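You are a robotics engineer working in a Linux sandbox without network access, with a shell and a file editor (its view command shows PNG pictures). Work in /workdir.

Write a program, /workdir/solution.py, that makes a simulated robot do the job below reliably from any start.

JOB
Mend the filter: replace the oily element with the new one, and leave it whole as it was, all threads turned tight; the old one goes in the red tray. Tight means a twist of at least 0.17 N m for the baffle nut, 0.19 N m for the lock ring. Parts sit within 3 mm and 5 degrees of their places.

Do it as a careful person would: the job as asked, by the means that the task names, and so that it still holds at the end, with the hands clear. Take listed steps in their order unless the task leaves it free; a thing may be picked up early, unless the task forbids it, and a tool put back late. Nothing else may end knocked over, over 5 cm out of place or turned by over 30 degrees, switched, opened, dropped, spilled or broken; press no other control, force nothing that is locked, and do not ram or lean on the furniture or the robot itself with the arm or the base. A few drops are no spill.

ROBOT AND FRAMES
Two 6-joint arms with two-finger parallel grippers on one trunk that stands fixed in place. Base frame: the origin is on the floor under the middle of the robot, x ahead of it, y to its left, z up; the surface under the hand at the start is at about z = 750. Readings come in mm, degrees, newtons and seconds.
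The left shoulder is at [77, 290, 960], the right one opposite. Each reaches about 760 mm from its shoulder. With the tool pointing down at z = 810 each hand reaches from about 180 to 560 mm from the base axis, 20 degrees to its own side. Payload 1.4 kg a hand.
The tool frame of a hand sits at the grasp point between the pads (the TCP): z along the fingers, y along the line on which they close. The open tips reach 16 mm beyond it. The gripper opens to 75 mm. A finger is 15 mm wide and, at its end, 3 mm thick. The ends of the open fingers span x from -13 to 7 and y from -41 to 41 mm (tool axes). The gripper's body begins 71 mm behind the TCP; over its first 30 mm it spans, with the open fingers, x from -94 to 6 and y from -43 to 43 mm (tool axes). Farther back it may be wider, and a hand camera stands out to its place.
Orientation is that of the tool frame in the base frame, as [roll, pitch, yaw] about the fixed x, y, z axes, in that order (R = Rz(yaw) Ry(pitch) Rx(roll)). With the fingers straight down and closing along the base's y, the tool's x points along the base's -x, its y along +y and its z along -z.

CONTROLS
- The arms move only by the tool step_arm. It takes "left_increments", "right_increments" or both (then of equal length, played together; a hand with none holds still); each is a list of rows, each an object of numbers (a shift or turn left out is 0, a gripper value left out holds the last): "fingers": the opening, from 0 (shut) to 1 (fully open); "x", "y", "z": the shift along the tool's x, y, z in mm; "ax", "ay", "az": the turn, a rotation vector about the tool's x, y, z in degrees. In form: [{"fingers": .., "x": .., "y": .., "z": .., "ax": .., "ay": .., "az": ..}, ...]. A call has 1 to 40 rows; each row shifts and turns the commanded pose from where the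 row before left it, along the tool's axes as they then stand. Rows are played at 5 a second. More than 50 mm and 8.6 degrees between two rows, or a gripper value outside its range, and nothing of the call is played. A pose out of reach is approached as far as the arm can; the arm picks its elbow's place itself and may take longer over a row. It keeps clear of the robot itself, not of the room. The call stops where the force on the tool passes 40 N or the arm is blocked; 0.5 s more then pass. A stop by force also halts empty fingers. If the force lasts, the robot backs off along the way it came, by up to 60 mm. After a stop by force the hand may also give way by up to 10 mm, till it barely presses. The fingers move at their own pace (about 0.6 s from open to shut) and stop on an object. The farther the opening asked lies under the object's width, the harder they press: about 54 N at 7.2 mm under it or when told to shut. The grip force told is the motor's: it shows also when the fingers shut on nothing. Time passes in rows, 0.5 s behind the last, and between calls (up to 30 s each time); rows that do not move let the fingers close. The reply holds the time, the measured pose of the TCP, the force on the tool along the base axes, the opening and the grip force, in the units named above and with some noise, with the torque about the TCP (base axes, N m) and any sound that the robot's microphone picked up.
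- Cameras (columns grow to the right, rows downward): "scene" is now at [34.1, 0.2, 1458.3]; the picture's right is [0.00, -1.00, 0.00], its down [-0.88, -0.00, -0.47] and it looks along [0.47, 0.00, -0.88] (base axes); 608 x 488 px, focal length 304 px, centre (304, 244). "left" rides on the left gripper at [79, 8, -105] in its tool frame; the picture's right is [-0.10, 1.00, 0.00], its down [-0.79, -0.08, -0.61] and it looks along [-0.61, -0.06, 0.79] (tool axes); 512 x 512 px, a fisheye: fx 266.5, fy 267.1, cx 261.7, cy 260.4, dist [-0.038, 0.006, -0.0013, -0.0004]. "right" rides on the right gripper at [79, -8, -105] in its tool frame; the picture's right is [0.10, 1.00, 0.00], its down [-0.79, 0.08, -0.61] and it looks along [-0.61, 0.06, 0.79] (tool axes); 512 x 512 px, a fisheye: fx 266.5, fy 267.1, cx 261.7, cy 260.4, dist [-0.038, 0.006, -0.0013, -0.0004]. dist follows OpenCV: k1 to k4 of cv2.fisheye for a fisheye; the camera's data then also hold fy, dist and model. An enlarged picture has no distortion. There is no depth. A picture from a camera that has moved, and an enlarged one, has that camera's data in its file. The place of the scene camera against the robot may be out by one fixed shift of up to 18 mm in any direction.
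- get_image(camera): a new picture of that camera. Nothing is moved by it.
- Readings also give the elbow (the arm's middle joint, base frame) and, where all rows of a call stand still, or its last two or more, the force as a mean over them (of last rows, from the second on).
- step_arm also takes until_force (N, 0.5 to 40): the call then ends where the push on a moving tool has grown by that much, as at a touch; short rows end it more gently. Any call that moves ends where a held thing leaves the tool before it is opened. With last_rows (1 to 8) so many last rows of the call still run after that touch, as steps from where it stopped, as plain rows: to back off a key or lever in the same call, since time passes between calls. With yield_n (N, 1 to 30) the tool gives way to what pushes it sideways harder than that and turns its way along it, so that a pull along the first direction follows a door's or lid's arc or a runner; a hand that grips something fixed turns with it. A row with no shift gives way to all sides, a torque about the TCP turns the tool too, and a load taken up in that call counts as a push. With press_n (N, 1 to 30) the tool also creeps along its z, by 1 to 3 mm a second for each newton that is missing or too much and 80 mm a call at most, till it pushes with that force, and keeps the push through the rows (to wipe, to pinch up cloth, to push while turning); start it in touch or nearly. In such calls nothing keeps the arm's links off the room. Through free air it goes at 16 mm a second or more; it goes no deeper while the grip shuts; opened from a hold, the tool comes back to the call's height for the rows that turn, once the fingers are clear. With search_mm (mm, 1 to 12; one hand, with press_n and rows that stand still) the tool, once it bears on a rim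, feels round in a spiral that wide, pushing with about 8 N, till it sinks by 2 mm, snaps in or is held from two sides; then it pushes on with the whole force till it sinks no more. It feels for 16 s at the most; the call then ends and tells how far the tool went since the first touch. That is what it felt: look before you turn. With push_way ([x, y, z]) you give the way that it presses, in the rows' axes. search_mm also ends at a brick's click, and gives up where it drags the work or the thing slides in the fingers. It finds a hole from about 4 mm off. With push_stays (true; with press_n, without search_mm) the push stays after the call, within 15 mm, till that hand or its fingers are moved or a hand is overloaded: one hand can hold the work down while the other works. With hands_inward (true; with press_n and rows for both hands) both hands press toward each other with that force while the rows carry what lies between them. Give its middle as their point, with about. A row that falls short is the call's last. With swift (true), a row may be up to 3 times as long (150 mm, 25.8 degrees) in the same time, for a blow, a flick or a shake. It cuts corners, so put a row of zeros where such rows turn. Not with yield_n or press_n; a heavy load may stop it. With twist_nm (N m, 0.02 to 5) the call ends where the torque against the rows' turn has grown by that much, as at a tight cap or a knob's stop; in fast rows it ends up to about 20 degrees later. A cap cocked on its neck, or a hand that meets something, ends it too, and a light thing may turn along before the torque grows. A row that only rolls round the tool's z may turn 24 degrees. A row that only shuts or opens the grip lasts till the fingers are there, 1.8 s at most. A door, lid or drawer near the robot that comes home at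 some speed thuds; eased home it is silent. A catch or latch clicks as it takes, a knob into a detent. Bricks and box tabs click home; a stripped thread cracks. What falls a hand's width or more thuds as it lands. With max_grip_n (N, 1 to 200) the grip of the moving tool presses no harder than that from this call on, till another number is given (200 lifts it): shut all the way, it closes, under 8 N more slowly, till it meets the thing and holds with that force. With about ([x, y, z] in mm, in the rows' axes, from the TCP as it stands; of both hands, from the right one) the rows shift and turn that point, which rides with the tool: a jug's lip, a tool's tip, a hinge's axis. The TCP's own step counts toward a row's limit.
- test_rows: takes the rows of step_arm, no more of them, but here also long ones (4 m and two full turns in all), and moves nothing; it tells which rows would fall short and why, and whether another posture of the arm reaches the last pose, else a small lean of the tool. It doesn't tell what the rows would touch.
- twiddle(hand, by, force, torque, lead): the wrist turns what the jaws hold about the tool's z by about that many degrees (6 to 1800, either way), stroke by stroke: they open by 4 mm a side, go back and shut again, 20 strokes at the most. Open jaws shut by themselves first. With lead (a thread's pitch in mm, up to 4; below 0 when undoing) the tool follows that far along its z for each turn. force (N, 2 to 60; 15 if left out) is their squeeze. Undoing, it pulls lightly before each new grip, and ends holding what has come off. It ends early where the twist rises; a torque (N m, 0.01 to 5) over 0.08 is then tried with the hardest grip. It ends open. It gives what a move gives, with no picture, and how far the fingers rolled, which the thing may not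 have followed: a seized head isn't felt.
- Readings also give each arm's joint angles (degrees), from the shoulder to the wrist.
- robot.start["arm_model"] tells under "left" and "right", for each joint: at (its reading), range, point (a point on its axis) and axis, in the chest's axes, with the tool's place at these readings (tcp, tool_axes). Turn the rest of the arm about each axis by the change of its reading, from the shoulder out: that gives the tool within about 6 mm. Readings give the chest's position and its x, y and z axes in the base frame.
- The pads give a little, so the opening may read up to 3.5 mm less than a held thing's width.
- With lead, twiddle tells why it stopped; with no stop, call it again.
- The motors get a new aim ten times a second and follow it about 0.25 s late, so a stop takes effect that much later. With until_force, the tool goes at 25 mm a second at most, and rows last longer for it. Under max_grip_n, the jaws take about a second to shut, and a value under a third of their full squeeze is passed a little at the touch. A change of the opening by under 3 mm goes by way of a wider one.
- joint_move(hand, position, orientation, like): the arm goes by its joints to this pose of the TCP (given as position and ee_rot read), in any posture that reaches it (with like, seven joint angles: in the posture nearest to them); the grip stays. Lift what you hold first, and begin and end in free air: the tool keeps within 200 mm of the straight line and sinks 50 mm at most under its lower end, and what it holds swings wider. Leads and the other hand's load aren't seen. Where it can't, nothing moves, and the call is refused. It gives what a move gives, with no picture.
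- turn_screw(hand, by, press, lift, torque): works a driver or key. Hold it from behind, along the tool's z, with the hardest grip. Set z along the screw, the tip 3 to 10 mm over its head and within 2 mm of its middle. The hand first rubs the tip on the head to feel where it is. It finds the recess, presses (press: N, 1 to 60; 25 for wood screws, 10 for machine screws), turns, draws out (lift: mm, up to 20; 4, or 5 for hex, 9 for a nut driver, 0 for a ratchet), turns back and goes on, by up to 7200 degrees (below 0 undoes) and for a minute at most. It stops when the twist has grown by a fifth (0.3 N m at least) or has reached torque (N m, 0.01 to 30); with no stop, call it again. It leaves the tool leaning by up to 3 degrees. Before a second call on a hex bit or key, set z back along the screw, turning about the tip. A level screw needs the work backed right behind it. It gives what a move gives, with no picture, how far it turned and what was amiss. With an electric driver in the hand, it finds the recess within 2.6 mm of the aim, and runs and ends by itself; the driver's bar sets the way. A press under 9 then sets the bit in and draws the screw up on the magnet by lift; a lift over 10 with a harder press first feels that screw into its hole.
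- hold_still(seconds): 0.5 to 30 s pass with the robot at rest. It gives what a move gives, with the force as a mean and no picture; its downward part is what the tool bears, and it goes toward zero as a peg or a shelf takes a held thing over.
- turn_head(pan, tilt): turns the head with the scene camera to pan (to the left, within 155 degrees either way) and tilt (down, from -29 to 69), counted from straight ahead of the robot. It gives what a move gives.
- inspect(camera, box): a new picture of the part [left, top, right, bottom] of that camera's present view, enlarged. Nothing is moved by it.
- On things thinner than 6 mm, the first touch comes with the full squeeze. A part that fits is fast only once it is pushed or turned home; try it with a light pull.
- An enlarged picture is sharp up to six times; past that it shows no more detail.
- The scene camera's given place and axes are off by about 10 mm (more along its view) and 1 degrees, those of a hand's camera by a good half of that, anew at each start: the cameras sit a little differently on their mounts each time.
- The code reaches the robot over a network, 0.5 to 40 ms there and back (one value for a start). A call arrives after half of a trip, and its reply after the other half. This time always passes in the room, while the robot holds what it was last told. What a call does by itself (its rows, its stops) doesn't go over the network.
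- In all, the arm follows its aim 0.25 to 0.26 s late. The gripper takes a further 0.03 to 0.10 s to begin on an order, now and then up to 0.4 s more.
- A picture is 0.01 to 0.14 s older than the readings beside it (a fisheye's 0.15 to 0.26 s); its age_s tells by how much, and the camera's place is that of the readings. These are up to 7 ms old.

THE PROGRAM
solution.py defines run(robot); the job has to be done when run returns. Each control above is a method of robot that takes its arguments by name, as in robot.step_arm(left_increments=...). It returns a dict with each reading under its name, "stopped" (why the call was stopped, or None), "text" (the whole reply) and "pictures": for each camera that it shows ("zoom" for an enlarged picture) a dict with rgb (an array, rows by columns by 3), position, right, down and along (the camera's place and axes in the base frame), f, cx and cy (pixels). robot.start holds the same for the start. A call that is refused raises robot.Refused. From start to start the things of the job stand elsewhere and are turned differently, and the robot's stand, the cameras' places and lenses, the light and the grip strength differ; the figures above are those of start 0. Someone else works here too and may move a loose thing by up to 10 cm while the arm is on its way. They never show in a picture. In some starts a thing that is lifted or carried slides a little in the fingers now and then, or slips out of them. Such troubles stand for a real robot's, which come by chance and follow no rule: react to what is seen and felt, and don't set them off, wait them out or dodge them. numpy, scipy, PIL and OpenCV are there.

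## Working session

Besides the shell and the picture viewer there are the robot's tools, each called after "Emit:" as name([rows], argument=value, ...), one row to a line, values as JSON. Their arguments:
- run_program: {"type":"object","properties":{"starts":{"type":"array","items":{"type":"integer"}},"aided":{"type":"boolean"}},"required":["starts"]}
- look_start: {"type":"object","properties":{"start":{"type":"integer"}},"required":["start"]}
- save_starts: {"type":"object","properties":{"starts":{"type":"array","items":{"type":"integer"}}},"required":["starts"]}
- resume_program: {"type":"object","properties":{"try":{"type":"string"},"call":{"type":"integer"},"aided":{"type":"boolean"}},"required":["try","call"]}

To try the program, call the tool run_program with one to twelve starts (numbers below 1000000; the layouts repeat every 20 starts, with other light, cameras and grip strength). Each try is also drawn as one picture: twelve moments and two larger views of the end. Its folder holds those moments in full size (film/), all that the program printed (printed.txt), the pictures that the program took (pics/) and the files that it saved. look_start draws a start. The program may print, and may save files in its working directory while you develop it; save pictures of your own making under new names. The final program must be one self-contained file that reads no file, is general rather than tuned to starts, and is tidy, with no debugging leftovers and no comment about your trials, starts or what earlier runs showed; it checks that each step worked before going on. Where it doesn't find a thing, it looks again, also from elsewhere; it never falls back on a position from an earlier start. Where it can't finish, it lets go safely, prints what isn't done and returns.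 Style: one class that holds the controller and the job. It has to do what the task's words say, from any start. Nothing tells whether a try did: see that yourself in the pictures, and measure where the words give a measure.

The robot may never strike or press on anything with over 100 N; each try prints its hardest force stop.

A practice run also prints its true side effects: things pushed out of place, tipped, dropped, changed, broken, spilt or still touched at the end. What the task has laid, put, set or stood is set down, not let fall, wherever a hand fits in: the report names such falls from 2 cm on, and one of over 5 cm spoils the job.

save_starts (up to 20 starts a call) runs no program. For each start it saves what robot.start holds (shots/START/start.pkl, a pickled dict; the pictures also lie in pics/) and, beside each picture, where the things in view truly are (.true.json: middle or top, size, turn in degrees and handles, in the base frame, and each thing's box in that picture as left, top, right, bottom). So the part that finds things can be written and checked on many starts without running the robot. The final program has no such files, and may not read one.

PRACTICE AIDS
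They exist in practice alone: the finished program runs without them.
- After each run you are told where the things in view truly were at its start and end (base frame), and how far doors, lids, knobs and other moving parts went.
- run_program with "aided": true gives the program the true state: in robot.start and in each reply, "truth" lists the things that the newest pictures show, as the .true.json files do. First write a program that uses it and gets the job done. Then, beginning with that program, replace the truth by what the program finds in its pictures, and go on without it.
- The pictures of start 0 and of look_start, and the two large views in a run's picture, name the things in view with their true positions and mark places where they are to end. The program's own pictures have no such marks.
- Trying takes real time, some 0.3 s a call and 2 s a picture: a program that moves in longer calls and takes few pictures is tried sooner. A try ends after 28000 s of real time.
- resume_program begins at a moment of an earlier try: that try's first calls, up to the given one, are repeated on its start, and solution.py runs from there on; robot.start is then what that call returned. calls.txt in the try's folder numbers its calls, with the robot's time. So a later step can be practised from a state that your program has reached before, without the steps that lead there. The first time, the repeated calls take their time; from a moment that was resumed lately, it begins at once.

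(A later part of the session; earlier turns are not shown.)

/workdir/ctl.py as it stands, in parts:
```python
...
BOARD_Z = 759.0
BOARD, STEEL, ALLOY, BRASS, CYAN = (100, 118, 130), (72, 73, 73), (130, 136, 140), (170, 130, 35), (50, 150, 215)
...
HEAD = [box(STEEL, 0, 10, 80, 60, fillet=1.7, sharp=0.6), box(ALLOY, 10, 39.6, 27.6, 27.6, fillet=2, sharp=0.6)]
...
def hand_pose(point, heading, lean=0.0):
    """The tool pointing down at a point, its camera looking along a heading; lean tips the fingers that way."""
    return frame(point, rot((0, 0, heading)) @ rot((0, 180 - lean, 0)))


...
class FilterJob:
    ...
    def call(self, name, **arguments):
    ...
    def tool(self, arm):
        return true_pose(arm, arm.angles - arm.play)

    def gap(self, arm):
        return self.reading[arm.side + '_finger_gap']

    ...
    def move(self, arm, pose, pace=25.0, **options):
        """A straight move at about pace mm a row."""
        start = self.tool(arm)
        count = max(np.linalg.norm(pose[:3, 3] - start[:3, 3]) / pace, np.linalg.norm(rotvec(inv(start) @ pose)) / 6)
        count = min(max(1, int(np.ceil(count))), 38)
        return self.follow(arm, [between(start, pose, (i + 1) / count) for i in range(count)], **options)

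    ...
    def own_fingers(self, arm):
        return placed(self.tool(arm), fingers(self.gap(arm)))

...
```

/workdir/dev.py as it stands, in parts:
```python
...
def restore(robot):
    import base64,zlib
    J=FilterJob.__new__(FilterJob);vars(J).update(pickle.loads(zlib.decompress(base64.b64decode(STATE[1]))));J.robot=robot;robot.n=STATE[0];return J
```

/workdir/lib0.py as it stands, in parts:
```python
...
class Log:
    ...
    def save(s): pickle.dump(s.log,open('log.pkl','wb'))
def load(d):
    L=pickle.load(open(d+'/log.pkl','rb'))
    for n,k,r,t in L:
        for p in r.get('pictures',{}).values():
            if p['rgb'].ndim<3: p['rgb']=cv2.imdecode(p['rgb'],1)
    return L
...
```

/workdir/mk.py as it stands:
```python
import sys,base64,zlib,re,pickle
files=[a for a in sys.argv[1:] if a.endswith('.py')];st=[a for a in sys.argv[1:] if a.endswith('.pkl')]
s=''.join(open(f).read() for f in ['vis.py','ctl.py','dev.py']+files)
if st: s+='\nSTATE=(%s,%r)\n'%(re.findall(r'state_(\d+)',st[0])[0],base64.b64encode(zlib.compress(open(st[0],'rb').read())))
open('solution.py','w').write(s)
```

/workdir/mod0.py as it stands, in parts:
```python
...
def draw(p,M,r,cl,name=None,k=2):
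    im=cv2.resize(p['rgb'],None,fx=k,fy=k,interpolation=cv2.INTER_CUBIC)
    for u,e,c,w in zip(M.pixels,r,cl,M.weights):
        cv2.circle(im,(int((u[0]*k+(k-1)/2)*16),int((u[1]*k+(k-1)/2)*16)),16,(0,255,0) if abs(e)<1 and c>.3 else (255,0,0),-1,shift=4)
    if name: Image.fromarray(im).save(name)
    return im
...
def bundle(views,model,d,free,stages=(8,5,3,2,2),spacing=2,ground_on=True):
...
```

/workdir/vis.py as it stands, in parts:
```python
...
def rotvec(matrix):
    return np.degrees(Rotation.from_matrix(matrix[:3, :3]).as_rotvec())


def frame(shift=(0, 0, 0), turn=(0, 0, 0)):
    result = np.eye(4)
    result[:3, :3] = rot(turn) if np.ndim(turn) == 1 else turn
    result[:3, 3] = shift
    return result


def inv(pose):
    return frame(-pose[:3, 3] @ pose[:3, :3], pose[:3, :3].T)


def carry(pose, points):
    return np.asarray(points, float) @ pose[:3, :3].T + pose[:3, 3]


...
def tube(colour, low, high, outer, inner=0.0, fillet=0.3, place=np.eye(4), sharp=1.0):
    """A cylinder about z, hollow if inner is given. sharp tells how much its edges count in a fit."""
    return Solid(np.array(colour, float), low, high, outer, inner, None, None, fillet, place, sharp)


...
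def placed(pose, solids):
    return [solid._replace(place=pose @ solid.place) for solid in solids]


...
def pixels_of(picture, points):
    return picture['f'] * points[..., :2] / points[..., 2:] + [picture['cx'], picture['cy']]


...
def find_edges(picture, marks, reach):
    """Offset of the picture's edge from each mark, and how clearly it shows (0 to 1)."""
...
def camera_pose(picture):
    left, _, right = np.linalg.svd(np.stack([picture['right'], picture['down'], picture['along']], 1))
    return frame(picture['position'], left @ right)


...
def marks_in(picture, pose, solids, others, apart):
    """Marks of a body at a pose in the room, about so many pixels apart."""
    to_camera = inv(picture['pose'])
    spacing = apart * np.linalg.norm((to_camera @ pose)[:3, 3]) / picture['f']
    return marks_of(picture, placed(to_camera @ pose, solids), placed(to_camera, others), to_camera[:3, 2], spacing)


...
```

View /workdir/v/a.png

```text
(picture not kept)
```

```bash
cd /workdir
cat mod0.py; ls runs/012_start0/pics/*zoom.png | tail -14 | xargs -n1 basename | tr '\n' ' '
```

```text
from vis import *
from PIL import Image
BOARD=(100,118,130);PLATE=(72,73,73);GREY=(130,136,140);BRASS=(170,130,35);CYAN=(50,150,215);BLACK=(48,48,50);ORANGE=(215,115,50);CLEAR=(190,205,205)
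D0=dict(pf=1.5,bf=3,cf=1,gf=.5,wf=3,ha=30,pt=10,bx=30,by=30,bt=42,fz=26,hr=10.5,h1=42,cr=7,c1=52,rr=29.5,rt=64,gr=24,gt=101,gi=21.5,wr=21,wt=114,px=80,py=60)
def head(d):
    S=[box(PLATE,0,d['pt'],d['px'],d['py'],fillet=d['pf'],sharp=.6),box(GREY,d['pt'],d['bt'],d['bx'],d['by'],fillet=d['bf'],sharp=.6)]
    a=np.radians(np.arange(6)*60+d.get('ha',0))
    for s in (90,-90):
        P=frame((0,0,d['fz']),(0,s,0))
        S+=[block(BRASS,d['bx'],d['h1'],d['hr']*np.c_[np.cos(a),np.sin(a)],place=P,fillet=.6,sharp=.5),tube(CYAN,d['h1'],d['c1'],d['cr'],place=P,fillet=d['cf'],sharp=1.5)]
    return S
def top(d):
    return [tube(BLACK,44,d['rt'],d['rr'],d['gr']-1,fillet=.8,sharp=.3),tube(ORANGE,d['rt'],d['gt'],d['gr'],d['gi'],fillet=d['gf'],sharp=1.5),tube(CLEAR,54,d['wt'],d['wr'],fillet=d['wf'],sharp=.3)]
def ground(): return [box(BOARD,-9,0,900,900)]
def fingers(gap,m=0):
    out=[]
    for s in (1,-1):
        P=frame((0,s*(gap/2+4),0),(90,0,0))
        out.append(block((60,60,58),-4-m,4+m,[(7+m,-70),(7+m,16+m),(-3-m,16+m),(-60,-70)],place=P))
    return out
def fit_pose(p,T,solids,others,stages=(8,5,3,2),spacing=2.5,prior=None):
    "T body->camera"
    for reach in stages:
        up=T[:3,2];M=marks_of(p,placed(T,solids),placed(T,ground())+others,up,spacing)
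        off,cl=find_edges(p,M,reach);P=carry(inv(T),M.points);tg=M.pixels+off[:,None]*M.normals
        for it in range(4):
            f=lambda x:dot(pixels_of(p,carry(T@frame(x[:3],x[3:]),P))-tg,M.normals)
            r=f(np.zeros(6));J=np.stack([(f(e*1e-3)-r)/1e-3 for e in np.eye(6)],1)
            w=cl*M.weights/(1+(r/(reach/4))**2)
            x=-np.linalg.solve(J.T@(J*w[:,None])+np.eye(6)*1e-2,J.T@(w*r));T=T@frame(x[:3],x[3:])
    return T,M,r,cl
def coarse(p,T,solids,others,reach=90,hyp=None):
    best=None
    for a,k in hyp or [(a,1) for a in (-5,0,5)]:
        T1=T@frame(turn=(0,0,a));T1[:3,3]*=k
        M=marks_of(p,placed(T1,solids),placed(T1,ground())+others,T1[:3,2],5)
        s,sc=best_shift(p,M,reach,4)
        if best is None or sc>best[0]: best=(sc,T1,s,M.pixels.mean(0))
    sc,T,s,m=best
    return frame(turn=np.degrees(np.cross(rays_of(p,m),rays_of(p,m+s))))@T,sc
def draw(p,M,r,cl,name=None,k=2):
    im=cv2.resize(p['rgb'],None,fx=k,fy=k,interpolation=cv2.INTER_CUBIC)
    for u,e,c,w in zip(M.pixels,r,cl,M.weights):
        cv2.circle(im,(int((u[0]*k+(k-1)/2)*16),int((u[1]*k+(k-1)/2)*16)),16,(0,255,0) if abs(e)<1 and c>.3 else (255,0,0),-1,shift=4)
    if name: Image.fromarray(im).save(name)
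    return im
def tool_of(r,h): return frame(r[h+'_position'],Rotation.from_euler('xyz',r[h+'_ee_rot'],degrees=True).as_matrix())
def bundle(views,model,d,free,stages=(8,5,3,2,2),spacing=2,ground_on=True):
    "views: dicts p,T,O. model(d,view)->solids"
    for reach in stages:
        A=np.zeros((len(free),)*2);b=np.zeros(len(free));keep=[]
        for v in views:
            p=v['p'];S=model(d,v);v['T'],M,r,cl=fit_pose(p,v['T'],S,v['O'],stages=(reach,),spacing=spacing);T=v['T']
            M=marks_of(p,placed(T,S),placed(T,ground())+v['O'],T[:3,2],spacing);off,cl=find_edges(p,M,reach);r=-off
            def f(dd,x):
                E=np.vstack([edges(s,spacing)[1] for s in placed(T@frame(x[:3],x[3:]),model(dd,v))])
                return len(E),dot(pixels_of(p,E[np.minimum(M.index,len(E)-1)])-M.pixels,M.normals)
            n0,f0=f(d,np.zeros(6))
            def der(k,e):
                for h in (1e-5,-1e-5):
                    n,g=f({**d,k:d[k]+h} if k else d,e*h)
                    if n==n0: return (g-f0)/h
                return 0*f0
            Jp=np.stack([der(None,e) for e in np.eye(6)],1);Jd=np.stack([der(k,np.zeros(6)) for k in free],1)
            w=cl*M.weights/(1+(r/(reach/4))**2)
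            Hi=np.linalg.inv(Jp.T@(Jp*w[:,None])+np.eye(6)*1e-2);X=Jp.T@(Jd*w[:,None]);g=Jp.T@(w*r)
            A+=Jd.T@(Jd*w[:,None])-X.T@Hi@X;b+=Jd.T@(w*r)-X.T@Hi@g;keep.append((Hi,X,g));v['last']=(M,r,cl)
        x=-np.linalg.solve(A+np.eye(len(free))*.05,b)
        for v,(Hi,X,g) in zip(views,keep):
            y=-Hi@(g+X@x);v['T']=v['T']@frame(y[:3],y[3:])
        d={**d,**{k:d[k]+a for k,a in zip(free,x)}}
    sd=np.sqrt(np.diag(np.linalg.inv(A+np.eye(len(free))*.05)))
    print(' '.join(f'{k}={d[k]:.2f}({s:.2f})' for k,s in zip(free,sd)))
    print('inl',np.round([np.average((abs(v['last'][1])<1)*v['last'][2],weights=v['last'][0].weights) for v in views],2))
    return d
def views_of(d,h,sel=None):
    from lib0 import load,truth
    L=load(d);t=truth(L[0][2],'filter head');H=frame(t['centre'][:2]+[759],(0,0,t['yaw']));out=[]
    for n,k,r,tag in L:
        if 'left_position' in r: last=r
        if n=='inspect':
            p=r['pictures']['zoom'];C=inv(camera_pose(p));cam=k['camera']
            O=placed(C@tool_of(last,cam),fingers(last[cam+'_finger_gap'],3)) if cam!='scene' else []
            out.append(dict(p=p,T=C@H,O=O,H=H,last_r=last,tag=tag,cam=cam,truth=r.get('truth')))
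    return out if sel is None else [out[i] for i in sel]
035_zoom.png 198_zoom.png 205_zoom.png 213_zoom.png 219_zoom.png 226_zoom.png 234_zoom.png 240_zoom.png 247_zoom.png 255_zoom.png 261_zoom.png 264_zoom.png 267_zoom.png 270_zoom.png 
```

```bash
cd /workdir && cat > off.py <<'E'
exec(open('/workdir/vis.py').read()+open('/workdir/ctl.py').read())
import pickle,sys,glob
from PIL import Image
from lib0 import load,truth
np.set_printoptions(precision=2, suppress=True, linewidth=200)
def zooms(run,state):
    L=load(run);J=FilterJob.__new__(FilterJob);vars(J).update(pickle.load(open(f'{run}/state_{state}.pkl','rb')));out=[]
    class Rb:
        def __getattr__(s,n): return lambda **k: s.r
    J.robot=Rb()
    for i,(n,k,r,t) in enumerate(L[1:],1):
        J.robot.r=r;J.call(n)
        if n=='inspect' and k['camera']!='scene':
            A=J.arms[k['camera']];out.append(SimpleNamespace(n=i,p=dict(r['pictures']['zoom'],pose=J.tool(A)@A.mount),fingers=J.own_fingers(A),tool=J.tool(A),truth=r.get('truth'),gap=J.gap(A)))
    return J,out
def overlay(p,pose,solids,others,k=1):
    M=marks_in(p,pose,solids,others,5);off,cl=find_edges(p,M,2.5);im=cv2.resize(p['rgb'],None,fx=k,fy=k,interpolation=cv2.INTER_CUBIC)
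    for u,e,c in zip(M.pixels,off,cl):
        cv2.circle(im,(int((u[0]*k+(k-1)/2)*16),int((u[1]*k+(k-1)/2)*16)),14,(0,255,0) if abs(e)<1.2 and c>.3 else (255,0,0),-1,shift=4)
    return im
def sheet(ims,name,cols=3):
    h,w=ims[0].shape[:2];M=np.zeros((h*((len(ims)+cols-1)//cols),w*min(cols,len(ims)),3),np.uint8)
    for i,m in enumerate(ims): M[h*(i//cols):,w*(i%cols):][:m.shape[0],:m.shape[1]]=m[:h,:w]
    Image.fromarray(M).save(name)
E
cat > an14.py <<'E'
exec(open('off.py').read())
import mod0
J,Z=zooms('runs/012_start0',231);Z=Z[-13:]
BROWN,BLUE,DARK,SEAT=(105,75,40),(70,100,175),(62,62,64),(62,62,64)
def model(d,v):
    S=list(HEAD)+[tube(ALLOY,39.6,d['nt'],d['nr'],fillet=.3),tube(SEAT,d['nt'],d['st'],d['sr'],fillet=d['sf']),tube(SEAT,d['st'],d['pt'],d['pr'],fillet=.8,sharp=.5),tube((150,150,145),d['pt'],d['ut'],d['ur'],fillet=1,sharp=.3)]
    if v['k']>=1: S+=[tube(BROWN,d['st'],d['et'],d['er'],d['ei'],fillet=.3)]
    if v['k']>=2: S+=[tube(BLUE,d['et'],d['bt'],d['br'],d['bi'],fillet=.3)]
    if v['k']>=3: S+=[tube(DARK,d['kb'],d['kt'],d['kr'],d['ki'],fillet=.3)]
    return S
V=[]
for i,k in ((0,3),(1,2),(3,2),(4,1),(6,1),(7,0),(9,0),(10,0),(11,0),(12,0)):
    z=Z[i];C=inv(z.p['pose']);O=placed(C,z.fingers)
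    held={1:tube(DARK,-20,16,14),4:tube(BLUE,-5,17,19),7:tube(BROWN,-5,30,16)}
    if i in held: O+=placed(C@frame(carry(z.tool,(0,0,11)))@frame(turn=(180,0,0)),[held[i]])
    V.append(dict(p=z.p,T=C@J.head,O=O,k=k))
d=dict(nt=54,nr=25.5,st=60,sr=18,sf=1,pt=66,pr=8.5,ut=107,ur=3,et=86,er=14,ei=9.5,bt=94,br=17,bi=4,kb=100,kt=112,kr=12.3,ki=3.7)
d=mod0.bundle(V,model,d,[k for k in d if k!='sf'],stages=(12,8,5,3,2,2),spacing=1.2)
for v in V: e=inv(J.head)@v['p']['pose']@v['T'];print(carry(e,(0,0,100))-(0,0,100),rotvec(e))
sheet([mod0.draw(v['p'],*v['last'],k=1) for v in V[:1]+V[2:3]+V[4:5]+V[6:9]],'v/a.png')
E
python3 an14.py
```

```text
nt=53.43(0.06) nr=25.99(0.02) st=59.81(0.06) sr=17.66(0.02) pt=66.56(0.12) pr=8.16(0.06) ut=106.55(0.15) ur=2.91(0.03) et=86.15(0.09) er=13.87(0.02) ei=9.52(0.09) bt=93.79(0.09) br=17.00(0.02) bi=3.79(0.07) kb=100.82(0.19) kt=111.48(0.12) kr=12.31(0.05) ki=3.94(0.08)
inl [0.76 0.9  0.81 0.8  0.73 0.79 0.76 0.7  0.65 0.68]
[ 1.2  -0.42 -0.22] [ 0.05 -0.14  0.47]
[1.21 0.75 0.61] [ 0.1  -0.04 -0.04]
[0.81 1.18 0.09] [0.12 0.07 0.18]
[0.59 0.99 0.26] [ 0.08 -0.05 -0.  ]
[0.83 0.91 0.03] [0.17 0.06 0.18]
[ 1.04 -0.05  0.5 ] [ 0.07 -0.03 -0.14]
[-0.78 -0.11 -0.13] [-0.09  0.08  0.28]
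[ 0.28 -0.3   0.08] [0.04 0.08 0.07]
[1.3  1.18 1.59] [ 0.04  0.2  -0.34]
[-0.16 -0.63  0.82] [-0.02  0.29  0.21]
```

View /workdir/v/a.png

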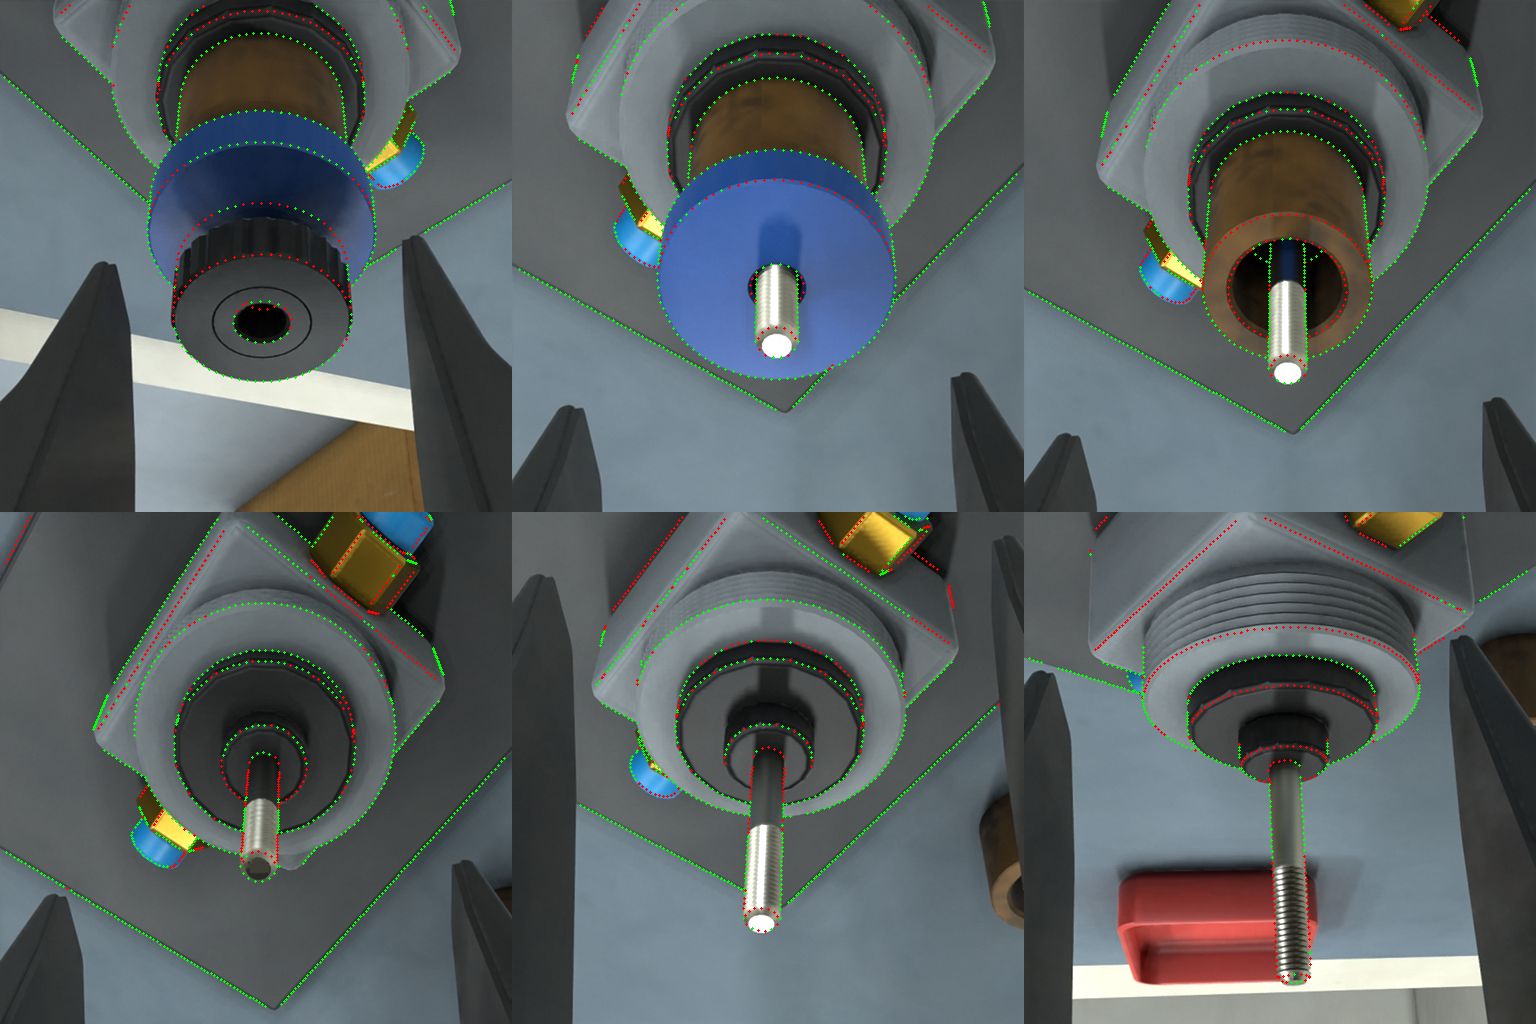

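```bash
cd /workdir && cat > an15.py <<'E'
exec(open('off.py').read())
import mod0
J,Z=zooms('runs/012_start0',231);Z=Z[-13:]
L1=load('runs/011_start0');P1=[r['pictures']['zoom'] for n,k,r,t in L1 if n=='inspect']
ims=[cv2.resize(cv2.convertScaleAbs(P1[-2]['rgb'][300:500,130:370],alpha=2),(512,427)),cv2.convertScaleAbs(Z[2].p['rgb'],alpha=1.8)[:427],cv2.resize(cv2.convertScaleAbs(Z[0].p['rgb'][150:420,100:420],alpha=2),(512,427))]
sheet(ims,'v/a.png')
for name,i,u in (('nut top',2,(255,385)),('nut side',2,(255,235)),('board',2,(60,300)),('baffle top',5,(255,370)),('baffle side',5,(260,160)),('board',5,(60,300)),('old top',8,(160,350)),('old side',8,(255,180)),('old in',8,(255,330)),('board',8,(60,300)),('seat',10,(200,220)),('neck',10,(150,220))):
    print(name,Z[i].p['rgb'][u[1]-4:u[1]+4,u[0]-4:u[0]+4].mean((0,1)).round())
p=P1[-7]['rgb'];print(p[160:165,490:495].mean((0,1)),p[205:208,476:478].mean((0,1)),p[195:200,498:503].mean((0,1)),p[100:110,480:490].mean((0,1)))
E
python3 an15.py
```

```text
nut top [64. 66. 67.]
nut side [21. 25. 27.]
board [ 90. 103. 112.]
baffle top [ 80. 108. 168.]
baffle side [21. 43. 79.]
board [ 81.  93. 100.]
old top [74. 61. 45.]
old side [49. 39. 26.]
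old in [32. 30. 25.]
board [ 85.  97. 105.]
seat [86. 89. 89.]
neck [138. 148. 151.]
[141.72 148.   142.92] [254.83 254.67 254.67] [130.76 133.04 125.4 ] [101.95 116.94 125.77]
```

View /workdir/v/a.png

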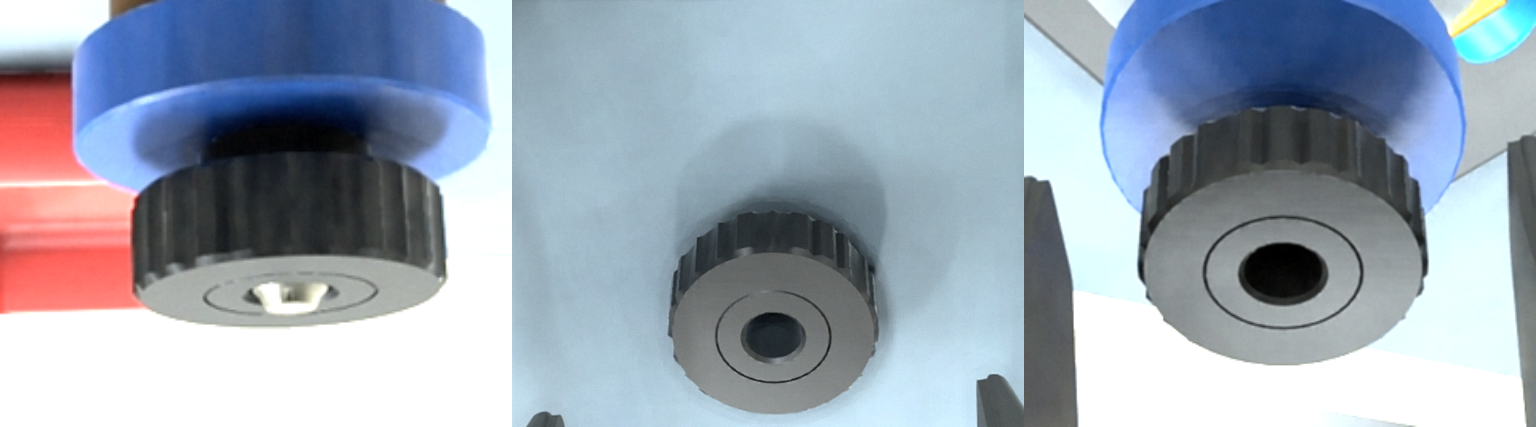

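```bash
cd /workdir
cat > e5.py <<'E'
def experiment(robot):
    J=FilterJob(robot);L,R=J.arms['left'],J.arms['right']
    J.move(L,hand_pose((170,400,1040),30));J.move(R,hand_pose((230,-380,1040),-20))
    J.call('turn_head',pan=10,tilt=58)
    p=J.call('get_image',camera='scene')['pictures']['scene']
    u=pixels_of(p,carry(inv(camera_pose(p)),[(x,y,BOARD_Z) for x,y in ((130,-300),(130,460),(760,-300),(760,400))]))
    J.call('inspect',camera='scene',box=[int(a) for a in np.r_[u.min(0),u.max(0)]])
E
python3 mk.py e5.py
```

```text
(no output)
```

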